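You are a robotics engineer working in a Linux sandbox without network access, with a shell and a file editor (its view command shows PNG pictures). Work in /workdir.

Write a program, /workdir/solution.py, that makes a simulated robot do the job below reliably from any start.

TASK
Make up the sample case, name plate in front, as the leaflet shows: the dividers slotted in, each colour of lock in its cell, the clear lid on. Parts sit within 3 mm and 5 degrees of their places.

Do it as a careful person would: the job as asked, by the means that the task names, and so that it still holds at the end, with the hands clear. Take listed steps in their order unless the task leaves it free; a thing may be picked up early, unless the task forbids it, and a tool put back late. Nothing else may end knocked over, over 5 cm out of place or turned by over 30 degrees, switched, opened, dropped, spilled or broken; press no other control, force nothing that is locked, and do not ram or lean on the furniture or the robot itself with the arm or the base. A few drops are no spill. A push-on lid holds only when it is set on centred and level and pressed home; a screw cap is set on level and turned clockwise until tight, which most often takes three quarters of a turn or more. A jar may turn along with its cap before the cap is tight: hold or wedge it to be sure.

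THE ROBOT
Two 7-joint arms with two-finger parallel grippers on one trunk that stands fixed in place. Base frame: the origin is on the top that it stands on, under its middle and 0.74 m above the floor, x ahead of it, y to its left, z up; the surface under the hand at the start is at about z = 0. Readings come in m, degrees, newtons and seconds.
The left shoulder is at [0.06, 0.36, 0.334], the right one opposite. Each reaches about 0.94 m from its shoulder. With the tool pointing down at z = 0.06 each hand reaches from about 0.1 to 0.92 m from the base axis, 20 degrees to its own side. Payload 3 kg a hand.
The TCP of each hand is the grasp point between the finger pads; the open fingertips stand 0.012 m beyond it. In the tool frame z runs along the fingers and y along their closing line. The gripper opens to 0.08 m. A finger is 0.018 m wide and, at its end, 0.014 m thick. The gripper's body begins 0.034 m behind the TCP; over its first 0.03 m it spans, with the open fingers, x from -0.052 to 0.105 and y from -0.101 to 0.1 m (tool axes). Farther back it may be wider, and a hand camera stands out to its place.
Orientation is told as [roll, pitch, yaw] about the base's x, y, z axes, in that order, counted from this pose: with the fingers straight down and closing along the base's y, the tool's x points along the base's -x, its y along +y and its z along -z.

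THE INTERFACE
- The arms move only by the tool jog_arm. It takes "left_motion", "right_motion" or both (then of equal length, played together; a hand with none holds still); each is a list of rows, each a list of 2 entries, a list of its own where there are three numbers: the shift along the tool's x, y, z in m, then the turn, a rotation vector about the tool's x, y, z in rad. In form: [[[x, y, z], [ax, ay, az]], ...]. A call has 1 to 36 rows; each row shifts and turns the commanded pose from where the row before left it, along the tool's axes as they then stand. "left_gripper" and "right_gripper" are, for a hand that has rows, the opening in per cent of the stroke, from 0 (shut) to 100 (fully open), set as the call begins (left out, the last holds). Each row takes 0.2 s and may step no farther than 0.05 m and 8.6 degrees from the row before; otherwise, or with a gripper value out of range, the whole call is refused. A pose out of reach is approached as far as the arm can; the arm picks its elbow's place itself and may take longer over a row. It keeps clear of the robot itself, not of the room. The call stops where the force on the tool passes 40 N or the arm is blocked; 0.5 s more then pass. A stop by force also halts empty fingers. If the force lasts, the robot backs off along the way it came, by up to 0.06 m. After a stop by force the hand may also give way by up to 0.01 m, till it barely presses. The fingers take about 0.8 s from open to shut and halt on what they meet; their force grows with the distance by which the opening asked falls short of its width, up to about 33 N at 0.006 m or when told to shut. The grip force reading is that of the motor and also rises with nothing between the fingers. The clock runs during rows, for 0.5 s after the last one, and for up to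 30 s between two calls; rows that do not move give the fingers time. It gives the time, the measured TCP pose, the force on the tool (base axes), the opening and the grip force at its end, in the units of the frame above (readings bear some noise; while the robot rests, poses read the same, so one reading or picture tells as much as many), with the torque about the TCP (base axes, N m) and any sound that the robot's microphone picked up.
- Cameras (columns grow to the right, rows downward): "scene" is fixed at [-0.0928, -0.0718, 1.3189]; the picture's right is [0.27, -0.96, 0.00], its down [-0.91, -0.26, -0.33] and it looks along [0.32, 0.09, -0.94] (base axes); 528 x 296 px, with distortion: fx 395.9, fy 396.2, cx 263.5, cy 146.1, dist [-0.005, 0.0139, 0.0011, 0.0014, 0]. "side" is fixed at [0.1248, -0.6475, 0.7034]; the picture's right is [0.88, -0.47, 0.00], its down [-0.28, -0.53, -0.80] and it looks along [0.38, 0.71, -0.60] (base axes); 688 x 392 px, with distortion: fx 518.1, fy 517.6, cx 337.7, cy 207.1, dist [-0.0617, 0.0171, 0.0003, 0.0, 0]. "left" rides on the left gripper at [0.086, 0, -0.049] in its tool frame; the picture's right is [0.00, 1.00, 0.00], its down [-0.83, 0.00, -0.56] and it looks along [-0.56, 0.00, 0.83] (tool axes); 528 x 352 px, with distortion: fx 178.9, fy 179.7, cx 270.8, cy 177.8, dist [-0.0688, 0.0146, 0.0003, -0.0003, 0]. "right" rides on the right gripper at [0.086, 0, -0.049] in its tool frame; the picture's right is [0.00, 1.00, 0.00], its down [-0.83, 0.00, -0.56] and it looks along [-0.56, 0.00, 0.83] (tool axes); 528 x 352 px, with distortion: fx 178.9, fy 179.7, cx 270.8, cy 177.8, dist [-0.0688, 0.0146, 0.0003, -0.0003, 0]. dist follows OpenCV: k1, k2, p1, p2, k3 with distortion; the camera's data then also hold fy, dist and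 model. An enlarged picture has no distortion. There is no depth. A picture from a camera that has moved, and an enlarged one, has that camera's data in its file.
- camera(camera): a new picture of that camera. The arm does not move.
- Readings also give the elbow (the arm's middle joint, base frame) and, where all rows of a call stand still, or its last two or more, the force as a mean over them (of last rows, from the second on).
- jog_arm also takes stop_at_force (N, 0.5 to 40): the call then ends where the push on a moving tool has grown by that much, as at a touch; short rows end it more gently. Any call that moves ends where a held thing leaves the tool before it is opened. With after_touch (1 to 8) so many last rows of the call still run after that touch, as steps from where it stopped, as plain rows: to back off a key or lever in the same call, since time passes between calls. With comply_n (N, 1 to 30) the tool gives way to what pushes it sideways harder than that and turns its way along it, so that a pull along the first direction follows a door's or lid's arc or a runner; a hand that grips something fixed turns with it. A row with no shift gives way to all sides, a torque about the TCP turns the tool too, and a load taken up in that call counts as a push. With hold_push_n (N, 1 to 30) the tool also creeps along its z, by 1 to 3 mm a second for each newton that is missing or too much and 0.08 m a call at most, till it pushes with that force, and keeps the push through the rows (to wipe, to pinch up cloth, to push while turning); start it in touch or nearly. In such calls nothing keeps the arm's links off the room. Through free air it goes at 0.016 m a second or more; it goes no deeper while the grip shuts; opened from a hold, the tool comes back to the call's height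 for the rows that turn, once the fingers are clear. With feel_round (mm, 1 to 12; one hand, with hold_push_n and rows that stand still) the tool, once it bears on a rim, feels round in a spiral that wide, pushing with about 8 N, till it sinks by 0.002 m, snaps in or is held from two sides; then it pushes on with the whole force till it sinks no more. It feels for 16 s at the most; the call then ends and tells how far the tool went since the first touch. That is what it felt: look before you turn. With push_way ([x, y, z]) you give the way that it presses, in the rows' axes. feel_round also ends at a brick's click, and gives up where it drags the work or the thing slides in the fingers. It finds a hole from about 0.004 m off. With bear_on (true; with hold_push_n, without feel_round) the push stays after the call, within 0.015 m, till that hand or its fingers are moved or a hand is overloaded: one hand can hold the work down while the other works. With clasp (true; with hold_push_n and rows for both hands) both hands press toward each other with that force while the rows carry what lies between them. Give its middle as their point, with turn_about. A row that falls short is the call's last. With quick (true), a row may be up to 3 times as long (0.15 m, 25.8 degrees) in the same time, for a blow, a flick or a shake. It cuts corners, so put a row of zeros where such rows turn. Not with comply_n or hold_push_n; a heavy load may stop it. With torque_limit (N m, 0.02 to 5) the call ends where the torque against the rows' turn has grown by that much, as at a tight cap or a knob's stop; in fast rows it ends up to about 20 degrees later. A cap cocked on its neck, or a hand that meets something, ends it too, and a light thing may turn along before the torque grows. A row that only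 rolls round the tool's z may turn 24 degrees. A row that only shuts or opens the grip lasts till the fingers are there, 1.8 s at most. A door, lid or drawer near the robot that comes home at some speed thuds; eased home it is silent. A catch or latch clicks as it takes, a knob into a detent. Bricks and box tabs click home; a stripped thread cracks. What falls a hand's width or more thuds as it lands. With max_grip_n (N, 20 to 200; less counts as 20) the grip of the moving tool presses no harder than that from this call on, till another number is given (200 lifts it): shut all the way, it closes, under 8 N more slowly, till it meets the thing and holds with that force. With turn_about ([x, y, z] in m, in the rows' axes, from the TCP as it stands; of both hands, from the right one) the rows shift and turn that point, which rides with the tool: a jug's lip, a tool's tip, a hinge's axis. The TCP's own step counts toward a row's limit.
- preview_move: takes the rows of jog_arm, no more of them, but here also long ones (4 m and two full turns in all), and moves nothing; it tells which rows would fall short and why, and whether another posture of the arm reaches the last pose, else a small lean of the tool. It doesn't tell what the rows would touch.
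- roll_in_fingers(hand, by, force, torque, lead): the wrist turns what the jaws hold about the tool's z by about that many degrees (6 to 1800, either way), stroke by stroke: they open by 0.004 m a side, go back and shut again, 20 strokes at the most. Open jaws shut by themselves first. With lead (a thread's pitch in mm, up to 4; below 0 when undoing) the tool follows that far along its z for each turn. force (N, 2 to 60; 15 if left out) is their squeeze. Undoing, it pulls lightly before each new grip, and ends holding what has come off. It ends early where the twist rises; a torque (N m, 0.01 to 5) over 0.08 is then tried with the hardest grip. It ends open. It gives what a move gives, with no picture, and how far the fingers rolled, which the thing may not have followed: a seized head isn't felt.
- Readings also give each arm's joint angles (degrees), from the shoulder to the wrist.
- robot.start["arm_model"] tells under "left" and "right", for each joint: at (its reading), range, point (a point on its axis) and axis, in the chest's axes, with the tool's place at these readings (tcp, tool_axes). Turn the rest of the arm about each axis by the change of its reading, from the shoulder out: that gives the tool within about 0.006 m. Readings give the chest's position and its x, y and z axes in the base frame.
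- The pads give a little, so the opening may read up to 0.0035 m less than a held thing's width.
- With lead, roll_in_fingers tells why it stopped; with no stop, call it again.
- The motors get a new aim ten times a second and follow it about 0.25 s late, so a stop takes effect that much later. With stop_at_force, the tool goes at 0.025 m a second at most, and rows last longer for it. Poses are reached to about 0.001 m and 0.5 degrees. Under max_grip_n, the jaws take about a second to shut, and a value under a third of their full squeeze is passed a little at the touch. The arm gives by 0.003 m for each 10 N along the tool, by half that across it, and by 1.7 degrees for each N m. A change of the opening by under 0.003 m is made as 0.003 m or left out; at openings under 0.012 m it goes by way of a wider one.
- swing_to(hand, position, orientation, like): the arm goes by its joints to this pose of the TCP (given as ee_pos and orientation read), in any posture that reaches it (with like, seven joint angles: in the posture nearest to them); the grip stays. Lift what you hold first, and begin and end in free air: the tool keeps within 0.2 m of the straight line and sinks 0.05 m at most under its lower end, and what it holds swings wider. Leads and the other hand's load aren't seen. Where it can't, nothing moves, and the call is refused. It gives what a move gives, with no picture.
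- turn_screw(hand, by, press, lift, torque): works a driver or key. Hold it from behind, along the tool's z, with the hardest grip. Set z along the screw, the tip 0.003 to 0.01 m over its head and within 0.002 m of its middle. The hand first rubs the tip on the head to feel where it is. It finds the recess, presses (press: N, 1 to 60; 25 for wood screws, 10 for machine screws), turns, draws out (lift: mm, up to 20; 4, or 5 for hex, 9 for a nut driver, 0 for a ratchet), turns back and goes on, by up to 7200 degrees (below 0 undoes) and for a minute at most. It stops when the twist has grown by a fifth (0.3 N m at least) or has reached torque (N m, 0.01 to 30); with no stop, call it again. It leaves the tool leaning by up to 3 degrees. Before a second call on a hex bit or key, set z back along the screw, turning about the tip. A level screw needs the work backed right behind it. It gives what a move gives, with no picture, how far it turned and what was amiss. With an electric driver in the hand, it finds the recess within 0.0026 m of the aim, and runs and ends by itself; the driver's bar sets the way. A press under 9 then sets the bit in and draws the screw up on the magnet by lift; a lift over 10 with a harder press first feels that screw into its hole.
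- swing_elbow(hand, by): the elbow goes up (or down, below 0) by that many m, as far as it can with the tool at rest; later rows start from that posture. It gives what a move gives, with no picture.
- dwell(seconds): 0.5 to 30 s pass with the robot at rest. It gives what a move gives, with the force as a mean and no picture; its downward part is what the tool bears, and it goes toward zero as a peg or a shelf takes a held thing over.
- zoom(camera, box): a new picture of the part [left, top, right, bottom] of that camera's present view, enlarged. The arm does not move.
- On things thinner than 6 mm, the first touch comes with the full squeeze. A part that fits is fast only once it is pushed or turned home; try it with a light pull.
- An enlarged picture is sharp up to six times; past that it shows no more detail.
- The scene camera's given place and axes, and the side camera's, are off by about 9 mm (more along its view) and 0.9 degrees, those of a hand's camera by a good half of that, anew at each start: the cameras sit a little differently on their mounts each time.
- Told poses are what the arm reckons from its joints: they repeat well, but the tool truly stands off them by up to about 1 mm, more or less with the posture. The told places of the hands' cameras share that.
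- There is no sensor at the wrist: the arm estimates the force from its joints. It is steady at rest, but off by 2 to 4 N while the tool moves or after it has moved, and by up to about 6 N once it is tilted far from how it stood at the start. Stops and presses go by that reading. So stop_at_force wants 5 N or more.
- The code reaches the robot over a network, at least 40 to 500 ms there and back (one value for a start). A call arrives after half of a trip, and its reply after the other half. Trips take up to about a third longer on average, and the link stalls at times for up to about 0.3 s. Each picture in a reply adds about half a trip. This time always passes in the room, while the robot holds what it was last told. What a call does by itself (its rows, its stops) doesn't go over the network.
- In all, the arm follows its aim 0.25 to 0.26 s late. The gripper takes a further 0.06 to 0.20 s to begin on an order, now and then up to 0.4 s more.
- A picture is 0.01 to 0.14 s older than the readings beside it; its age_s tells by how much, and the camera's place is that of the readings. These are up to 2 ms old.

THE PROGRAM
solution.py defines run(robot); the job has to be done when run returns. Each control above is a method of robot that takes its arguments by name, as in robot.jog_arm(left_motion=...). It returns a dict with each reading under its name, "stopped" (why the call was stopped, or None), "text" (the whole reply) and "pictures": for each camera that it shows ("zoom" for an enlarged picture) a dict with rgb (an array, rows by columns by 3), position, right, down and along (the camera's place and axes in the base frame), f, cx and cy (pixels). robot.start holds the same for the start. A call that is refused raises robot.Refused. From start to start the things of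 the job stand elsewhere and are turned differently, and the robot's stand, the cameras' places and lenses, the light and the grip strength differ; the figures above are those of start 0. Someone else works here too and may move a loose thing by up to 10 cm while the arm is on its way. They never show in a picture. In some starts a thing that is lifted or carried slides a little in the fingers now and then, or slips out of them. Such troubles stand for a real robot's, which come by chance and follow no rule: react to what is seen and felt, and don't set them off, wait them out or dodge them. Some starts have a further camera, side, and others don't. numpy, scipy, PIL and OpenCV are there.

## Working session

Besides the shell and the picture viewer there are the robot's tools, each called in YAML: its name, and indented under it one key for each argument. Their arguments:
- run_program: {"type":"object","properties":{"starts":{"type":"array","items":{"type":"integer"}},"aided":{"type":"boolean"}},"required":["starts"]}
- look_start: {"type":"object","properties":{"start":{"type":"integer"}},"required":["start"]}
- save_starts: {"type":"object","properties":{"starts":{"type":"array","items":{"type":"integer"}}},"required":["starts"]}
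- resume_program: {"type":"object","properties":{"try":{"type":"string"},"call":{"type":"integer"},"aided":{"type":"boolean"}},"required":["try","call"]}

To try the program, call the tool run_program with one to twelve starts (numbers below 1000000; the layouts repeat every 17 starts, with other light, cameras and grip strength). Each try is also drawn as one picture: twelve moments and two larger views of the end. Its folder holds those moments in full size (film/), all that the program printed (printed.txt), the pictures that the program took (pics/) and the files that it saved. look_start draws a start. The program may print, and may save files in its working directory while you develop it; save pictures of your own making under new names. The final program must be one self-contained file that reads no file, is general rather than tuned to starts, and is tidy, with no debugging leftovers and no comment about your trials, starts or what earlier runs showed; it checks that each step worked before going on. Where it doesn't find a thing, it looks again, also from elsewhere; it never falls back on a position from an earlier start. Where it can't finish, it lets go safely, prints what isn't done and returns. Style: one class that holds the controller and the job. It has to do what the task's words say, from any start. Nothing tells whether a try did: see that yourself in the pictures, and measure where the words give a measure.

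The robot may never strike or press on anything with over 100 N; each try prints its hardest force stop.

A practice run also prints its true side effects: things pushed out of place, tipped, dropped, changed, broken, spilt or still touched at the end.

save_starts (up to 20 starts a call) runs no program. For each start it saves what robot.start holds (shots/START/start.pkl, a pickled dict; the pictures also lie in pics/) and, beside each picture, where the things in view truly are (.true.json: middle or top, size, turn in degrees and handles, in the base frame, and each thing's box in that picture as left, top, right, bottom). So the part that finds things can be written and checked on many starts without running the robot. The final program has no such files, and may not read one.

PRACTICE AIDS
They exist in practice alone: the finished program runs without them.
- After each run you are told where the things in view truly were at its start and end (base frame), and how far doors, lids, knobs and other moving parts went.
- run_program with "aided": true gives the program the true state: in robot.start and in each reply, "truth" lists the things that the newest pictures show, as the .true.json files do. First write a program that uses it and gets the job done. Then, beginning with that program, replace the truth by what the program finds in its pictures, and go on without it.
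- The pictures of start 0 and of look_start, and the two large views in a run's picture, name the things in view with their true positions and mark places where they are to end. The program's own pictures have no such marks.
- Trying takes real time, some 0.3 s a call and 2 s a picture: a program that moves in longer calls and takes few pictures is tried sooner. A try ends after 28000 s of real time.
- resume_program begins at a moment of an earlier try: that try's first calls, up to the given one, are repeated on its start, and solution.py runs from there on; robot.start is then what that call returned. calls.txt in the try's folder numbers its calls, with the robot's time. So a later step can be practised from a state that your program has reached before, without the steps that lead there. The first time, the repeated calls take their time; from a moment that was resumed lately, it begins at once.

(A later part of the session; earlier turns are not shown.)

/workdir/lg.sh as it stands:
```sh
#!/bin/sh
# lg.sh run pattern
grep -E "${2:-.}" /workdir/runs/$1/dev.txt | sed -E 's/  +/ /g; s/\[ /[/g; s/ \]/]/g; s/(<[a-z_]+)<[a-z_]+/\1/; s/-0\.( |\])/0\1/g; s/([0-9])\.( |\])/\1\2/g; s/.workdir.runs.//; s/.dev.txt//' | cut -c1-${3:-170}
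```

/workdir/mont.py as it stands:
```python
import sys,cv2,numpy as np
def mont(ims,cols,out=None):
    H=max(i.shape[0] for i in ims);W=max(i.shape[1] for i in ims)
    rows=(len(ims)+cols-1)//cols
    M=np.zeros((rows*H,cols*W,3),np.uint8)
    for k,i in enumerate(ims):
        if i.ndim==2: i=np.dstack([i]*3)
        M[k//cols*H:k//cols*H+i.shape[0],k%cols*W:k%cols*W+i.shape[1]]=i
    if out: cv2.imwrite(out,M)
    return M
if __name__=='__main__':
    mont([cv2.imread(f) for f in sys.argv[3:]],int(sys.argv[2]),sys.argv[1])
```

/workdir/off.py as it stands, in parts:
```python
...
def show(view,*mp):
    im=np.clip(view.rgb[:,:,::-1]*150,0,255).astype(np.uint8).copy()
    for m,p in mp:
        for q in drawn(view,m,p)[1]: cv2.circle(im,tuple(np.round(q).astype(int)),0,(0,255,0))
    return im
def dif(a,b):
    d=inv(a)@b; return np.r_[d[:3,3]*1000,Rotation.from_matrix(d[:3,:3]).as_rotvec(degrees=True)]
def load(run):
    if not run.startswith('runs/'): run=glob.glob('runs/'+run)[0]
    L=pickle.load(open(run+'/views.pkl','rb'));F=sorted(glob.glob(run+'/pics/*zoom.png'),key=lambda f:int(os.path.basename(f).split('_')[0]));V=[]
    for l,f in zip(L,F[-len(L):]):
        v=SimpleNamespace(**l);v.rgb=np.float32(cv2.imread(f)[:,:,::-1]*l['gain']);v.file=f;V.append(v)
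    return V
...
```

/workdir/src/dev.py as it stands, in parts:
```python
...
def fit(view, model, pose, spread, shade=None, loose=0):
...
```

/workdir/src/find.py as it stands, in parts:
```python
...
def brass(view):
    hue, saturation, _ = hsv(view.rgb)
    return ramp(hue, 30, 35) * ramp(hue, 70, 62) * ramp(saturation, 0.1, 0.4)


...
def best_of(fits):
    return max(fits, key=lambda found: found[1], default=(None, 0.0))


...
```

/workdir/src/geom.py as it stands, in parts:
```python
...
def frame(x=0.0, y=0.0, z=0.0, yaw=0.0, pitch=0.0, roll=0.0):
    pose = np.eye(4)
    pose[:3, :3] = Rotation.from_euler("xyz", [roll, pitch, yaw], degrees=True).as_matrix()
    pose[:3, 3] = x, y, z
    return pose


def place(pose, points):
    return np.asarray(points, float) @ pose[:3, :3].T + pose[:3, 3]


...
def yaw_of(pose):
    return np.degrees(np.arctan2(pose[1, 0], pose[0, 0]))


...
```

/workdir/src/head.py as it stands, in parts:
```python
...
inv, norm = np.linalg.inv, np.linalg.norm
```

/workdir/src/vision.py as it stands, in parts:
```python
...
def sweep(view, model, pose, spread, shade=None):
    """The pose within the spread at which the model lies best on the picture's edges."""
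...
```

```bash
cd /workdir && ./lg.sh 028_start44 '.' 200 | sed -n '/STEP lay in the white/,$p' | head -40; ./lg.sh 028_start72 '.' 200 | sed -n '/STEP look over/,/STEP slot in divider 1/p' | head -40;  ./lg.sh 028_start77 'refit_case|STEP|find_case' 110 | awk '/STEP|find_case/ || /\[-?[2-9]|\[-?[0-9.]+ -?[2-9]/' | grep -v "^\[[0-9]* t[0-9]*\] fit refit_case<[a-z_]* le case \[-\?[01][ .][0-9]* *-\?[01][ .]"
```

```text
[82 t757] STEP lay in the white lock True
[83 t770] find_lock black [446.1 88.6 5.8] 0.73
[84 t781] fit fetch_lock<lay_lock le lock [1.6 -0.1 0 0 0 -0.2] 0.85 err [1.6 -0.3 0] 0.6 tilt 0
[84 t786] feel grasp<fetch_lock -0.1 [0.3 -0.3 -0.1 0 0.1 -0.1] [1.8, -1.8, 0.7]
[84 t787] grasp left [0.2 -0.3 0 0 0 -0.1] 0.0279 [26.3, 26.9, 6.7, 140.0, -12.7, 13.6, 50.1]
[84 t790] STOP follow<travel stopped in row 8 (left hand): the held thing left the tool; the commanded pose is now the measured one [0.3187, -0.0168, 0.0751] [0.1, -1.4, 0.2] 0.0
[84 t793] TROUBLE it slipped out of the fingers left 
[85 t804] find_lock black [372.8 24.3 -175.5] 0.53
[86 t807] find_lock black [370.9 25.1 -9.8] 0.67
[87 t818] find_lock black [373.2 28.9 175.6] 0.31
[88 t821] find_lock black [373.8 28.2 -17.9] 0.55
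[89 t825] find_lock black [371 21.9 159.2] 0.65
[90 t829] find_lock black [371.4 19.9 159.9] 0.35
[91 t833] find_lock black [373.1 29 177] 0.54
[92 t838] find_lock black [370.7 22.8 158.6] 0.70
[93 t842] find_lock black [373.9 28.9 -21.1] 0.38
[94 t846] find_lock black [373.3 26.8 -14.5] 0.52
[95 t850] find_lock black [370.7 21.9 157.3] 0.68
[96 t854] find_lock black [374.2 29.2 -21.9] 0.33
[97 t858] find_lock black [373.1 29.5 178.8] 0.54
[98 t861] find_lock black [370.6 22.2 158.4] 0.69
[99 t866] find_lock black [374.2 28.7 -21.9] 0.37
[100 t869] find_lock black [373.4 28.7 176.8] 0.55
[101 t873] find_lock black [370.4 22.1 156.9] 0.65
[102 t884] fit fetch_lock<lay_lock le lock [3.4 0 0 0 0 -6] 0.43 err [-4.7 -0.6 -5] -17.1 tilt 90
[102 t890] feel grasp<fetch_lock -0.1 [-0.2 0.3 -0.1 -0.1 0 -0.2] [-0.1, -1.5, -0.1]
[102 t896] TROUBLE the fingers did not get hold of it left 
[103 t908] find_lock black [372 25.5 158.4] 0.40
[104 t912] find_lock black [371.8 25 157.9] 0.53
[105 t916] find_lock black [371.2 27.3 152.2] 0.65
[106 t920] find_lock black [370.1 21 -23] 0.32
[107 t924] find_lock black [371.8 25.7 159] 0.60
[108 t935] fit fetch_lock<lay_lock le lock [1.3 2.3 0 0 0 3.9] 0.45 err [-0.3 2 -5] 12.9 tilt 90
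[108 t941] feel grasp<fetch_lock 0.1 [-0.4 -0.5 0.1 -0.1 -0.4 -0.1] [1.6, -0.4, 0.3]
[108 t947] TROUBLE the fingers did not get hold of it left 
[109 t958] find_lock black [370.8 28.9 170.7] 0.32
[110 t962] find_lock black [371.7 28.5 -23.6] 0.58
[111 t966] find_lock black [368.1 22.6 154.3] 0.61
[112 t970] find_lock black [371.5 29.1 171.5] 0.34
[113 t974] find_lock black [368.4 20.5 154] 0.54
[9 t71] STEP look over the table True
[10 t104] fit refit_case<inspect le case [0.2 -0.1 -0.5 0 0 0] 0.98 err [-0.1 -0.3 -0.2] -0.3 tilt 0
[10 t112] STOP follow<move stopped in row 6 (right hand): the force on the tool changed by as much as was asked; the commanded pose now l [0.2907, -0.0194, 0.0498] [1.0, 1.1, 2.3] 0.0221
[10 t115] STOP follow<move stopped in row 2 (right hand): the force on the tool changed by as much as was asked; the commanded pose now l [0.2908, -0.0195, 0.0498] [0.9, -0.5, 2.6] 0.0221
[10 t117] feel grasp<set_case 11.8 [0.2 -0.7 11.8 -0.1 -0.1 -0.1] [1.0, -0.7, 1.8]
[10 t120] TROUBLE the fingers met something on the way down right 
[11 t129] fit refit_case<inspect le case [-0.1 -1.5 3.7 0 0 0.9] 0.13 err [37.2 -61 3.7] -0.8 tilt 0
[12 t132] find_case [189.5 42.3 13.2] 0.92
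[13 t135] fit refit_case<inspect le case [0.2 -0.2 -0.7 0 0 0] 0.97 err [0.3 -0.2 -0.3] -0.7 tilt 0
[13 t144] feel grasp<set_case -0.4 [-0.3 0.3 -0.4 0.1 0.2 -0.1] [1.5, -0.6, 0.1]
[13 t146] grasp right [-0.2 0.3 -0.3 0 0.2 -0.2] 0.0106 [42.2, 21.9, 16.5, 145.5, -25.0, 14.9, -21.2]
[14 t160] fit refit_case<inspect le case [0 -0.2 -0.8 0 0 -0.1] 0.97 err [0.4 0.1 -0.2] -0.3 tilt 0
[14 t172] feel grasp<set_case 0.7 [0.5 -0.4 0.7 0.2 0.2 -0.1] [0.3, -1.1, 1.1]
[14 t174] grasp right [0.2 -0.3 0.8 0.1 0.1 -0.2] 0.0097 [53.5, 13.5, 7.6, 162.5, -21.4, 4.4, 102.6]
[15 t185] fit refit_case<inspect le case [-0.3 -0.2 -1.1 0 0 0] 0.97 err [1.6 -0.7 -0.2] -0.6 tilt 0
[15 t192] feel grasp<set_case 0.0 [0 -0.5 0 0 0.3 -0.3] [-1.3, -0.4, 1.5]
[15 t194] grasp right [-0.2 -0.5 0.1 0.2 0.2 -0.1] 0.0097 [28.9, 18.7, 21.3, 153.3, -35.0, 11.3, 48.4]
[16 t207] find_rack [398 250 -6] 3.99
[17 t216] fit take_divider<draw_rack divider [-0.1 -0.4 0 0 0 -0.1] 0.78 err [0.6 0.2 0] -0.2 tilt 0
[17 t221] feel grasp<take_divider 0.6 [0.7 -0.3 0.6 0 -0.2 -0.2] [0.3, -0.7, -0.8]
[17 t223] grasp right [0.7 -0.3 0.5 0.1 0.2 -0.2] 0.0023 [37.5, 54.9, 31.9, 91.2, -37.5, 45.4, 2.0]
[18 t235] find_rack [378.3 250.3 -6] 3.98
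[19 t242] fit take_divider<fetch_divider divider [0.9 0.6 0 0 0 -0.2] 1.00 err [0.5 0.1 0] -0.7 tilt 0
[19 t248] feel grasp<take_divider -0.0 [-0.4 0.3 0 0.2 0.2 0.1] [1.4, -1.1, 1.5]
[19 t250] grasp right [-0.5 0.1 -0.2 0.2 0.2 -0.4] 0.0023 [33.1, 56.0, 30.9, 88.0, -35.8, 46.4, -4.8]
[20 t256] fit refit_case<hover_at_case le case [-0.1 0.1 -0.2 0 0 0] 0.95 err [0.5 0 0] -0.3 tilt 0
[21 t256] fit insert_divider<slot_divider divider [0 0.2 0 0 0 -0.4] 0.91 err [0.2 0 0.6] -0.1 tilt 0
[21 t262] STOP follow<move stopped in row 13 (right hand): the force on the tool changed by as much as was asked; the commanded pose now [0.2198, -0.0115, 0.0278] [0.1, 0.1, 1.5] 0.0023
[21 t267] feel insert_divider<slot_divider 2.1 [0.2 -0.4 2.1 0.1 0.2 0] [-0.1, -0.4, 2.9]
[22 t274] fit refit_case<inspect le case [-0.2 0.3 -0.3 0 0 0.1] 0.86 err [0.7 -0.2 0] -0.3 tilt 0
[22 t274] fit check_divider<slot_divider divider [0 0 1.8 0 0 0] 0.97 err [0.7 -0.3 1.8] -0.3 tilt 0
[22 t274] STEP slot in divider 1 True
[0 t10] find_case [232.2 5.1 4.5] 1.00
[3 t26] STEP set up the left camera True
[4 t44] find_case [218.7 3.2 5] 1.00
[7 t60] STEP set up the right camera True
[9 t74] STEP look over the table True
[16 t173] STEP slot in divider 1 True
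[21 t220] STEP slot in divider 2 True
[26 t266] STEP slot in divider 3 True
[31 t312] STEP slot in divider 4 True
[39 t394] STEP lay in the red lock True
[46 t454] STEP lay in the orange lock True
[54 t514] STEP lay in the yellow lock True
[60 t553] STEP lay in the green lock True
[66 t596] STEP lay in the blue lock True
[72 t650] STEP lay in the purple lock True
[80 t709] STEP lay in the white lock True
[88 t790] find_case [220.9 6.8 2.3] 1.00
[92 t814] STEP lay in the black lock True
[108 t845] STEP check the locks True
[118 t994] STEP put the lid on True
```

```bash
cd /workdir && python3 - <<'EOF'
from off import *
V=load('028_start44')
ims=[show(V[i]) for i in (83,84,87,102,108,202)]
mont(ims,3,'v/a.png')
for i in (87,102):
    print([t for t in V[i].truth if 'black' in t['name']])
EOF
```

```text
[{'name': 'black sample lock', 'centre': [0.372, 0.024, 0.014], 'size': [0.029, 0.047, 0.018], 'yaw': -12.0, 'tilt': 90, 'foot_top_z': [-0.002, 0.03]}]
[{'name': 'black sample lock', 'centre': [0.372, 0.024, 0.014], 'size': [0.029, 0.047, 0.018], 'yaw': -12.0, 'tilt': 90, 'foot_top_z': [-0.002, 0.03]}]
```

View /workdir/v/a.png

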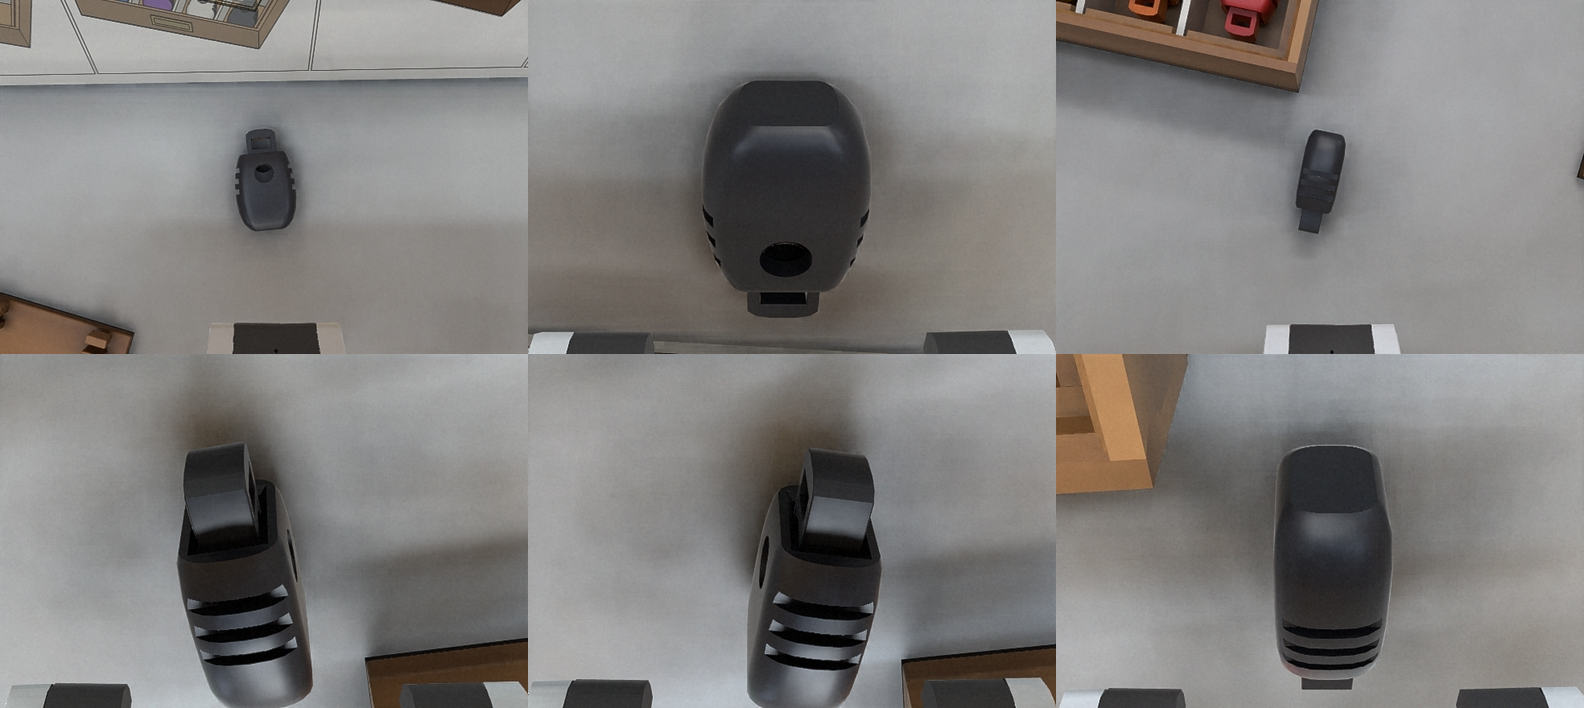

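```bash
cd /workdir && grep -B3 "held thing left" runs/0{14,15,25,28}_start*/dev.txt | grep -E "grasp (left|right)|held thing" | sed -E 's/stopped in row ([0-9]+).*measured one/row \1/; s/runs.//; s/.dev.txt//; s/  +/ /g' | cut -c1-130; echo; grep -h "fit insert_divider" runs/0{25,28}_start*/dev.txt | grep -v "tilt 0" | sed -E 's/  +/ /g' | cut -c1-170; echo;  grep "fit lay_lock" runs/0{25,28}_start*/dev.txt | grep -v "tilt [01]$" | sed -E 's/  +/ /g' | cut -c1-170; grep "feel insert_divider" runs/0{25,28}_start*/dev.txt | awk '$5>3 || $5<1.2' | sed -E 's/  +/ /g'| cut -c1-150
```

```text
025_start52-[105 t1058] grasp left [ 0.8 -0.1 0. 0. -0.4 0.1] 0.0278 [18.6, 34.8, 15.1, 124.7, -22.7, 22.6, 25.1]
025_start52:[105 t1060] STOP follow<travel<hover_at_case row 7 [0.4151, -0.0156, 0.0751] [-0.5, -1.1, 2.2] 0.0
025_start54-[112 t924] grasp left [-0.3 -0.1 -0.9 0.1 0.2 -0.4] 0.0214 [-17.1, 23.8, 39.8, 155.7, -0.6, 35.8, 27.7]
025_start54:[112 t924] STOP follow<move<rise row 6 [0.2858, 0.1882, 0.0615] [1.7, 2.9, 0.1] 0.0
028_start44-[84 t787] grasp left [ 0.2 -0.3 0. 0. -0. -0.1] 0.0279 [26.3, 26.9, 6.7, 140.0, -12.7, 13.6, 50.1]
028_start44:[84 t790] STOP follow<travel<hover_at_case row 8 [0.3187, -0.0168, 0.0751] [0.1, -1.4, 0.2] 0.0
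028_start72-[53 t537] grasp right [-0.2 -0.3 0. -0.1 -0.1 0.2] 0.0278 [30.5, 19.3, 0.4, 158.4, -6.4, 2.3, 35.5]
028_start72:[53 t539] STOP follow<travel<hover_at_case row 6 [0.321, -0.0894, 0.0753] [1.2, 0.6, 0.3] 0.0
028_start77-[111 t892] grasp right [0. 0.2 0.2 0.1 0. 0.3] 0.0216 [44.3, 49.3, 32.0, 104.3, -40.2, 38.4, -62.3]
028_start77:[111 t892] STOP follow<move<rise row 5 [0.2201, 0.2492, 0.0534] [0.3, -2.4, -0.6] 0.0
028_start77-[113 t924] grasp right [ 0.3 0.1 0.3 -0.1 0.1 0.1] 0.0216 [44.2, 49.2, 32.0, 104.6, -40.6, 38.2, -61.8]
028_start77:[113 t924] STOP follow<move<rise row 10 [0.2199, 0.2488, 0.0953] [-0.7, -4.8, -3.2] 0.0

[23 t223] fit insert_divider<slot_divider<attempt divider [-0.2 -0.3 -0. 0. 0. 0.3] 1.00 err [0.2 0. 0.1] 0.6 tilt 1
[28 t290] fit insert_divider<slot_divider<attempt divider [ 0.2 -0.1 0. -0.6 0. 0.2] 1.00 err [ 0.9 0.2 -0.3] -0.3 tilt 1
[30 t309] fit insert_divider<slot_divider<attempt divider [ 0.1 0.1 -0. 0.5 0. -0.1] 1.00 err [ 0.2 -0.1 0.7] -0.4 tilt 1
[20 t213] fit insert_divider<slot_divider<attempt divider [ 0.1 -0.3 -0. -1. -0. 0.1] 1.00 err [-0.4 -0.2 0.1] 0.4 tilt 1
[30 t304] fit insert_divider<slot_divider<attempt divider [ 0.1 -0.2 0. -0.6 0. 0.1] 1.00 err [-0.1 -0.1 2.1] 0.5 tilt 2
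[28 t302] fit insert_divider<slot_divider<attempt divider [ 0.5 0.1 -0. 0.5 0. 0.1] 0.99 err [ 0.6 -0.1 1.7] -0.2 tilt 2
[30 t291] fit insert_divider<slot_divider<attempt divider [ 0.3 -0.4 -0. -0.3 0. 0.4] 0.97 err [-0.5 -0. 2.3] 0.1 tilt 2
[23 t245] fit insert_divider<slot_divider<attempt divider [-0.2 0. 0. -0.5 -0. 0.3] 1.00 err [ 0.3 0.3 -0.4] 0.8 tilt 1
[28 t315] fit insert_divider<slot_divider<attempt divider [-0.2 -0. -0. 1. 0. 0.2] 0.97 err [-0.5 -0.1 0.2] 0.4 tilt 1
[28 t253] fit insert_divider<slot_divider<attempt divider [ 2.3 0.1 0. -0. -0. -0.2] 0.99 err [-0.3 -0.1 2.1] -0.5 tilt 2
[15 t159] fit insert_divider<slot_divider<attempt divider [-0. 0.2 -0. 0.5 0. -0.3] 0.98 err [-0.1 0.9 -0. ] -0.4 tilt 1
[30 t324] fit insert_divider<slot_divider<attempt divider [-0.1 0.2 0. -0.1 0. -0.2] 1.00 err [ 0.2 0.1 -0.1] 0.3 tilt 1
[15 t166] fit insert_divider<slot_divider<attempt divider [-0.2 -0.3 -0. 0.2 -0. 0.2] 1.00 err [-1.1 -0.8 0.4] -0.4 tilt 1
[30 t322] fit insert_divider<slot_divider<attempt divider [-0. 0.1 -0. 0. 0. -0.1] 0.94 err [ 0.1 0.2 -0.1] -0.5 tilt 1

runs/025_start52/dev.txt:[42 t445] fit lay_lock<attempt<run le lock [ 0.2 0. 0. 0. -0.4 -0. ] 0.75 err [0.6 0.4 0.7] 0.2 tilt 2
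runs/025_start52/dev.txt:[50 t513] fit lay_lock<attempt<run le lock [-0.8 0.2 0.4 0. 2.4 -0. ] 0.90 err [-0. 0.6 0.3] 0.4 tilt 2
runs/025_start59/dev.txt:[69 t590] fit lay_lock<attempt<run le lock [-2.3 -0.2 -0. -0. 1.8 0. ] 0.91 err [ 0.5 -0.9 -0. ] 0.2 tilt 3
runs/025_start67/dev.txt:[55 t472] fit lay_lock<attempt<run le lock [-1.7 0.5 -0.1 0. 2.9 -0. ] 0.76 err [0.6 1. 0.5] 0.4 tilt 5
runs/028_start44/dev.txt:[39 t389] fit lay_lock<attempt<run le lock [-0.6 -0.3 0.2 0. 3. -0. ] 0.88 err [-0.1 -0.4 0.7] 0.3 tilt 2
runs/028_start68/dev.txt:[74 t667] fit lay_lock<attempt<run le lock [ 0.3 0.3 -0.2 0. 1.5 -0. ] 0.87 err [ 0.8 0.8 -0.2] -0.0 tilt 3
runs/028_start68/dev.txt:[82 t739] fit lay_lock<attempt<run le lock [-1.6 -0. -0.1 -0. 3.2 0. ] 0.81 err [ 0.9 -0.2 0.7] -0.4 tilt 4
runs/028_start73/dev.txt:[69 t610] fit lay_lock<attempt<run le lock [ 0.4 -0.2 -0.7 -0. -0.3 0. ] 0.80 err [ 0.3 -0.4 -0.4] -0.9 tilt 3
runs/028_start77/dev.txt:[76 t677] fit lay_lock<attempt<run le lock [-0.3 0.1 -0.9 0. 1.4 0. ] 0.65 err [1.2 0.3 2. ] 0.8 tilt 8
runs/028_start77/dev.txt:[84 t746] fit lay_lock<attempt<run le lock [-1. 0.1 -0.4 -0. 2.1 0. ] 0.74 err [ 0.3 -0.1 2.4] 0.4 tilt 7
runs/025_start54/dev.txt:[30 t320] feel insert_divider<slot_divider<attempt 3.5 [-0.4 0.1 3.5 0.2 0.2 -0. ] [-0.7, 0.0, 1.5]
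runs/025_start55/dev.txt:[28 t312] feel insert_divider<slot_divider<attempt 3.3 [-0.3 -0. 3.3 -0.1 0.2 -0.3] [2.8, 1.4, 2.8]
runs/025_start59/dev.txt:[30 t304] feel insert_divider<slot_divider<attempt 3.9 [ 0.4 -0.4 3.9 0.1 0.3 -0.2] [-0.1, 0.0, 3.2]
runs/025_start62/dev.txt:[28 t267] feel insert_divider<slot_divider<attempt 4.0 [ 0.1 0.2 4. -0.2 0.2 0.2] [-0.7, -0.4, 0.8]
```

```bash
cd /workdir && grep -n "" runs/028_start44/calls.txt | awk -F: '$1>385 && $1<400' | cut -c1-160; python3 - <<'EOF'
from off import *
V=load('028_start73')
ims=[]
for i in (111,113,119):
    v=V[i]; f=max(v.fits,key=lambda f:f[3]); ims.append(cv2.resize(show(v,(lid_model,f[2])),None,fx=1.5,fy=1.5)); print(dif(v.hand,f[2]),[t for t in v.truth if 'lid' in t['name']], dif(frame(),v.hand))
mont(ims,2,'v/a.png')
EOF
```

```text
386:386 807.3 s jog_arm
387:387 807.4 s zoom
388:388 816.3 s jog_arm
389:389 817.5 s jog_arm
390:390 817.6 s zoom
391:391 821.1 s jog_arm
392:392 821.2 s zoom
393:393 824.9 s jog_arm
394:394 825.0 s zoom
395:395 829.2 s jog_arm
396:396 829.3 s zoom
397:397 832.8 s jog_arm
398:398 832.9 s zoom
399:399 836.5 s jog_arm
[  7.43   3.87 -21.52  -1.81 -18.96  -1.13] [{'name': 'clear case lid', 'centre': [0.269, -0.129, 0.12], 'size': [0.182, 0.126, 0.023], 'yaw': -77.0, 'tilt': 19, 'foot_top_z': [0.088, 0.151]}] [ 263.8  -130.8   129.7    -0.     -0.02   13.2 ]
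[  7.21   2.82 -20.95  -4.83 -18.88  -1.88] [{'name': 'clear case lid', 'centre': [0.27, -0.136, 0.119], 'size': [0.182, 0.126, 0.023], 'yaw': -78.0, 'tilt': 19, 'foot_top_z': [0.085, 0.154]}] [ 265.9  -137.3   129.      0.5     0.39   14.13]
[  6.68  -0.31 -17.74  -0.19 -20.06   0.36] [{'name': 'clear case lid', 'centre': [0.268, -0.13, 0.122], 'size': [0.182, 0.126, 0.023], 'yaw': -77.0, 'tilt': 20, 'foot_top_z': [0.089, 0.155]}] [ 263.8  -130.6   129.8    -0.03   -0.17   12.65]
```

View /workdir/v/a.png

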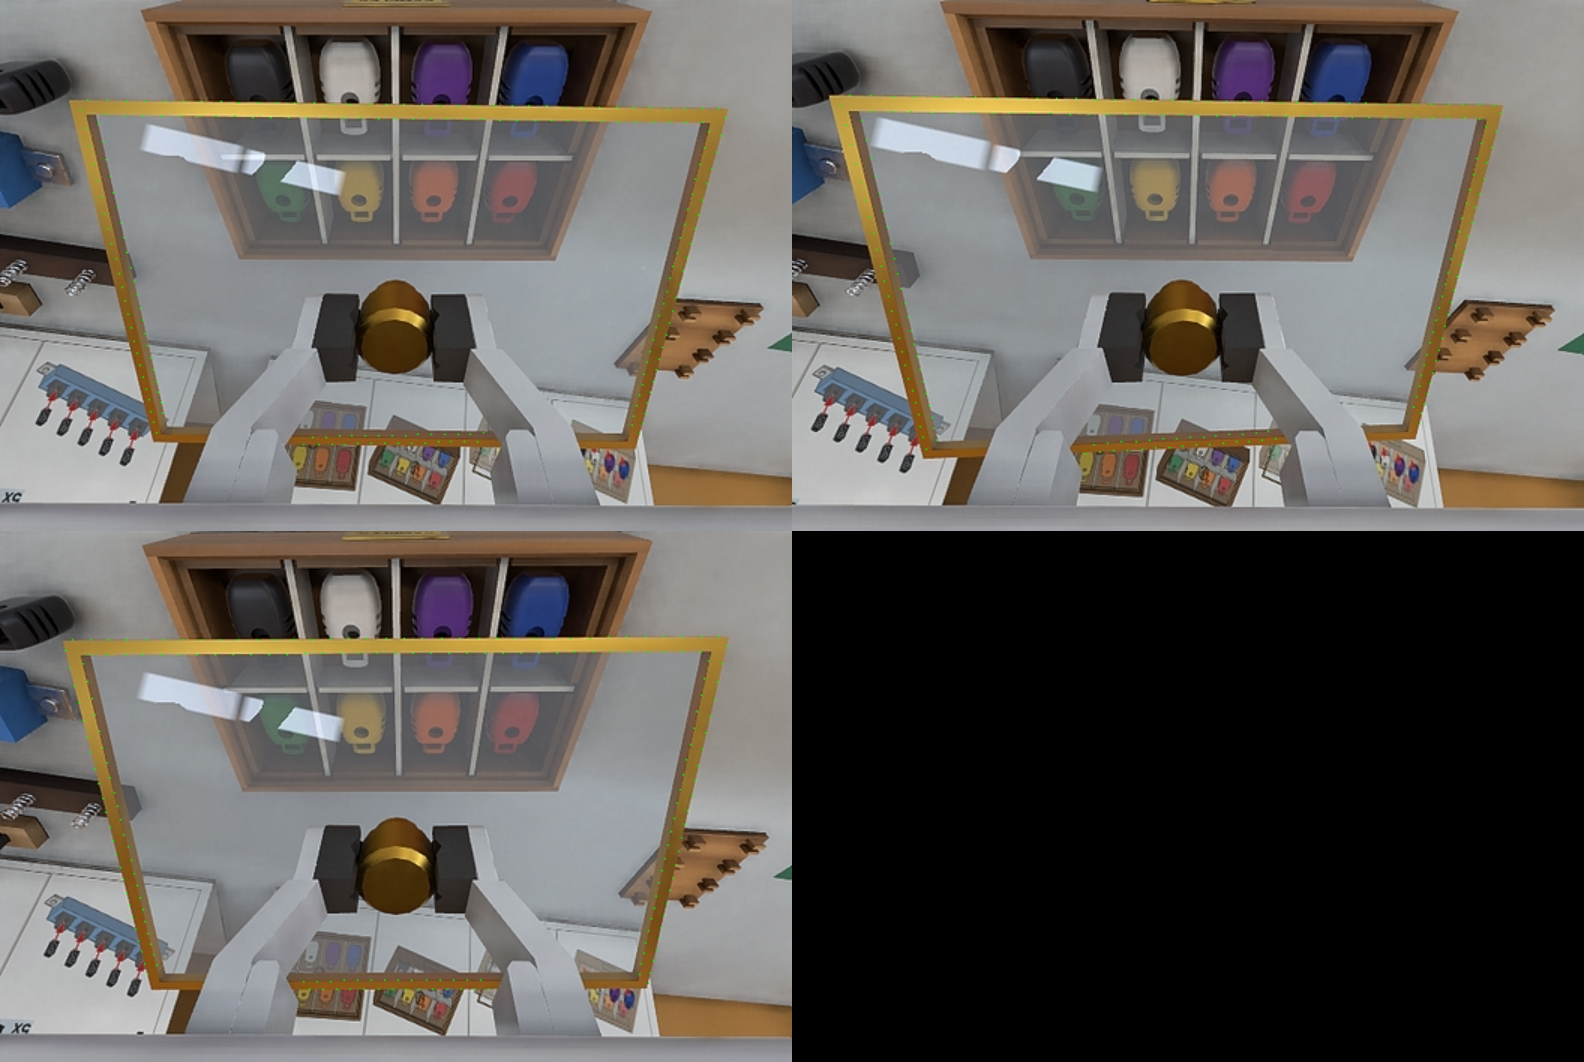

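```bash
cd /workdir && cat > t15.py <<'EOF'
from off import *
def carried(model, pose):
    def rows(eye):
        points, ways = np.hsplit(model(place(inv(pose), eye)), 2)
        return np.c_[place(pose, points), ways @ pose[:3, :3].T]
    return rows
def fit_lid2(view, pose, spread, loose=0, model=lid_model):
    pose = sweep(view, model, pose, spread, brass(view))
    yellowness = view.rgb[..., 1] - view.rgb[..., 2]
    return fit(view, model, pose, np.zeros(6), yellowness, np.add(spread, loose))
def held_lid(view, held):
    model=carried(lid_model,held)
    pose,share=best_of(fit_lid2(view, view.hand@frame(pitch=p), [0.004,0,0.004,0,0,4],[0,0.0005,0,3,3,0],model) for p in range(-48,49,4))
    p2,s2=fit_lid2(view,pose,[0.003,0.001,0.003,4,3,3],0,model)
    return (pose@held,share),(p2@held,s2)
for run in sorted(glob.glob('runs/028_start*')):
    V=load(run)
    for i,v in enumerate(V):
        F=[f for f in v.fits if f[0]=='case lid']
        if len(F)<10: continue
        t=[t for t in v.truth if 'case lid' in t['name']][0]
        old=max(F,key=lambda f:f[3])
        # nominal hold
        y=round(yaw_of(inv(v.hand)@old[2])/30)*30; held=frame(0,0,-0.018,y)
        t0=time.time();R=held_lid(v,held)
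        e=lambda p:(place(p,(0,0,.0115))-t['centre'])*1000
        print(run[-7:],i,'tilt',t['tilt'],'y',y,'old %.2f'%old[3],e(old[2]).round(1),*[(round(float(s),2),e(p).round(1)) for p,s in R],dif(v.hand,R[1][0]@inv(held)).round(1),'%.1fs'%(time.time()-t0))
EOF
python3 t15.py | sed 's/array//g'
```

```text
start61 112 tilt 0 y 180 old 0.92 [ 0.9 -1.3  1. ] (0.92, ([ 1.1, -0.2,  0.9])) (0.92, ([ 0.9, -0.9,  1. ])) [-0.7  1.1  0.3 -0.5 -0.  -0.2] 1.3s
start68 110 tilt 0 y 0 old 0.81 [-0.6  1.   0.6] (0.82, ([-0.7,  0.8,  0.7])) (0.81, ([-0.6,  1.1,  0.6])) [-0.1  0.6  0.3 -0.1 -0.1 -0.1] 1.2s
start69 124 tilt 0 y 0 old 0.94 [-0.6 -0.8  0.8] (0.93, ([-0.6, -1. ,  0.8])) (0.93, ([-0.6, -0.9,  0.8])) [ 0.1  0.2  0.2 -0.3  0.1 -0.3] 1.1s
start70 100 tilt 0 y 0 old 0.93 [-1.   1.3  1.1] (0.93, ([-1. ,  1.1,  1.1])) (0.93, ([-1. ,  1.2,  1.1])) [-0.7  0.2  0.5 -0.4  0.1 -0.1] 1.1s
start71 119 tilt 33 y 0 old 1.00 [-0.8 -0.4  1.3] (1.0, ([-0.8, -0.3,  1.3])) (1.0, ([-0.8, -0.4,  1.3])) [  3.5  -0.2  -4.5  -0.6 -33.6   2.7] 1.1s
start72 122 tilt 0 y 0 old 0.67 [-0.2 -3.6 -0.5] (0.58, ([-0.7, -0.1,  0.2])) (0.84, ([-0.6,  0.3,  0.7])) [-0.6  0.4  0.6 -0.1 -0.  -0.2] 1.4s
start72 124 tilt 2 y 0 old 0.71 [ 0.2 -4.6 -0.5] (0.89, ([-0.2,  0.6,  0.7])) (0.88, ([-0.2,  0.7,  0.7])) [-0.7  0.4  1.   1.9 -0.3  0. ] 1.2s
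start72 126 tilt 4 y 0 old 0.68 [ 0.1 -1.6 -0.8] (0.89, ([-0.5, -0. ,  0.5])) (0.66, ([-0.6, -2.2, -0. ])) [-0.7 -2.3  1.   5.9  0.1  0.8] 1.1s
start73 111 tilt 19 y 0 old 0.78 [-2.6  3.2 -0.9] (1.0, ([-2. , -1.3,  0.1])) (1.0, ([-2. , -1.5,  0.1])) [  1.1  -0.4  -3.4   0.3 -18.9  -0.6] 0.8s
start73 113 tilt 19 y 0 old 0.78 [-1.7  3.4 -0.1] (0.76, ([-1.2, -1.1,  1.1])) (0.99, ([-1.1, -1.1,  1. ])) [  0.9  -0.3  -2.8  -2.8 -18.8  -1.4] 0.9s
start73 115 tilt 19 y 0 old 0.79 [-1.4  2.7 -0.3] (0.51, ([-1.9, -0.9,  3.4])) (1.0, ([-0.8, -1.1,  0.8])) [  0.8  -0.1  -2.4  -5.2 -18.9  -2. ] 0.9s
start73 119 tilt 20 y 0 old 0.99 [-1.4 -0.3  0.9] (0.99, ([-1.5, -0.2,  0.9])) (0.99, ([-1.4, -0.3,  0.9])) [  0.5  -0.3  -0.8  -0.2 -20.1   0.4] 0.8s
start74 103 tilt 0 y 180 old 0.95 [-0.   0.   0.3] (0.95, ([-0.1,  0. ,  0.3])) (0.95, ([-0. ,  0. ,  0.3])) [-0.5 -0.   0.6 -0.  -0.1 -0.3] 1.1s
start75 111 tilt 0 y 0 old 0.92 [-0.6 -0.   0.9] (0.92, ([-0.5, -0.1,  0.9])) (0.57, ([-0.5, -0.3,  0. ])) [-0.1  0.1 -0.1  0.   1.2 -0.4] 1.0s
start76 108 tilt 0 y 0 old 0.84 [0. 1. 1.] (0.85, ([-0.1,  0.7,  1. ])) (0.66, ([-0.4, -1.8, -0.2])) [ 0.2 -2.  -0.2 -0.  -0.3 -0. ] 1.3s
start77 117 tilt 0 y -180 old 1.00 [ 0.3 -1.2  0.9] (1.0, ([ 0.3, -0.8,  0.9])) (1.0, ([ 0.3, -1.1,  0.9])) [-0.1  0.5  0.  -0.3  0.   0.1] 1.3s
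```

```bash
cd /workdir && python3 - <<'EOF'
s=open('t15.py').read()
a=s.index('def held_lid'); b=s.index('for run in')
s=s[:a]+'''def held_lid(view, held):
    model=carried(lid_model,held); yel=view.rgb[..., 1] - view.rgb[..., 2]
    pose,share=best_of(fit_lid2(view, view.hand@frame(pitch=p), [0.004,0,0.004,0,0,4],[0,0.0005,0,3,3,0],model) for p in range(-48,49,4))
    p2,s2=fit_lid2(view,pose,[0.003,0,0.003,5,2,3],[0,0.0005,0,0,0,0],model)
    p3,s3=best_of(fit(view,model, view.hand@frame(pitch=p), [0.004,0,0.004,0,0,4],yel,[0,0.0005,0,3,3,0]) for p in range(-48,49,4))
    p4,s4=fit(view,model,p3,[0.003,0,0.003,5,2,3],yel,[0,0.0005,0,0,0,0])
    return (pose@held,share),(p2@held,s2),(p3@held,s3),(p4@held,s4)
'''+s[b:]
s=s.replace("'runs/028_start*'","'runs/02[58]_start*'").replace("*[(round(float(s),2),e(p).round(1)) for p,s in R],dif(v.hand,R[1][0]@inv(held)).round(1)","*['| %.2f %.1f'%(s,norm(e(p)[:2])) for p,s in R]").replace("e(old[2]).round(1)","'%.1f'%norm(e(old[2])[:2])")
open('t15.py','w').write(s)
EOF
python3 t15.py
```

```text
start44 117 tilt 44 y -30 old 0.38 2.5 | 0.37 3.6 | 0.37 3.2 | 0.37 3.6 | 0.38 2.5 3.0s
start44 119 tilt 34 y -30 old 0.96 1.3 | 0.96 1.3 | 0.96 1.3 | 0.96 1.3 | 0.96 1.3 3.3s
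start52 143 tilt 0 y 0 old 0.78 0.8 | 0.78 0.7 | 0.78 0.8 | 0.78 0.7 | 0.78 0.8 2.9s
start53 133 tilt 0 y 0 old 0.95 1.1 | 0.94 1.1 | 0.94 1.1 | 0.94 1.1 | 0.94 1.1 2.9s
start54 116 tilt 33 y 0 old 1.00 0.3 | 1.00 0.3 | 1.00 0.3 | 1.00 0.3 | 1.00 0.3 2.2s
start55 106 tilt 0 y 0 old 1.00 0.9 | 1.00 0.9 | 1.00 0.9 | 1.00 0.9 | 1.00 0.9 3.2s
start58 103 tilt 0 y 0 old 0.90 0.8 | 0.90 0.6 | 0.90 0.7 | 0.90 0.6 | 0.90 0.7 2.6s
start59 123 tilt 0 y 0 old 0.98 0.7 | 0.98 0.6 | 0.98 0.7 | 0.98 0.6 | 0.98 0.7 2.8s
start62 104 tilt 0 y 0 old 0.82 1.4 | 0.82 1.1 | 0.82 1.2 | 0.82 1.1 | 0.82 1.2 2.2s
start64 118 tilt 27 y 0 old 0.98 0.9 | 0.68 1.7 | 0.98 1.2 | 0.98 0.9 | 0.99 0.8 2.4s
start66 117 tilt 0 y 0 old 0.76 0.6 | 0.76 0.6 | 0.76 0.6 | 0.76 0.6 | 0.76 0.6 3.0s
start67 115 tilt 1 y 0 old 0.88 1.0 | 0.89 0.8 | 0.89 0.9 | 0.89 0.9 | 0.89 0.9 2.5s
start61 112 tilt 0 y 180 old 0.92 1.5 | 0.92 1.1 | 0.93 1.1 | 0.92 1.1 | 0.93 1.1 2.5s
start68 110 tilt 0 y 0 old 0.81 1.2 | 0.82 1.1 | 0.81 1.1 | 0.82 1.1 | 0.81 1.1 1.7s
start69 124 tilt 0 y 0 old 0.94 1.1 | 0.93 1.1 | 0.93 1.1 | 0.93 1.1 | 0.93 1.1 2.6s
start70 100 tilt 0 y 0 old 0.93 1.6 | 0.93 1.5 | 0.93 1.5 | 0.93 1.5 | 0.93 1.5 2.3s
start71 119 tilt 33 y 0 old 1.00 0.9 | 1.00 0.9 | 1.00 0.9 | 1.00 0.9 | 1.00 0.9 2.2s
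start72 122 tilt 0 y 0 old 0.67 3.6 | 0.58 0.7 | 0.84 0.7 | 0.84 0.7 | 0.84 0.7 2.6s
start72 124 tilt 2 y 0 old 0.71 4.6 | 0.89 0.6 | 0.88 0.7 | 0.54 1.1 | 0.88 0.5 2.6s
start72 126 tilt 4 y 0 old 0.68 1.6 | 0.89 0.5 | 0.89 0.4 | 0.89 0.5 | 0.89 0.4 2.6s
start73 111 tilt 19 y 0 old 0.78 4.1 | 1.00 2.4 | 1.00 2.5 | 1.00 2.4 | 1.00 2.5 2.3s
start73 113 tilt 19 y 0 old 0.78 3.8 | 0.76 1.6 | 0.99 1.6 | 0.76 1.6 | 0.99 1.6 2.4s
start73 115 tilt 19 y 0 old 0.79 3.1 | 0.51 2.1 | 1.00 1.4 | 0.46 6.5 | 0.48 5.7 2.3s
start73 119 tilt 20 y 0 old 0.99 1.5 | 0.99 1.5 | 0.99 1.5 | 0.99 1.5 | 0.99 1.5 2.3s
start74 103 tilt 0 y 180 old 0.95 0.1 | 0.95 0.1 | 0.95 0.1 | 0.95 0.1 | 0.95 0.1 2.6s
start75 111 tilt 0 y 0 old 0.92 0.6 | 0.92 0.6 | 0.92 0.6 | 0.92 0.6 | 0.92 0.6 2.1s
start76 108 tilt 0 y 0 old 0.84 1.0 | 0.85 0.7 | 0.85 0.9 | 0.85 0.7 | 0.85 0.9 2.9s
start77 117 tilt 0 y -180 old 1.00 1.2 | 1.00 0.9 | 1.00 1.0 | 1.00 0.9 | 1.00 1.0 2.7s
```

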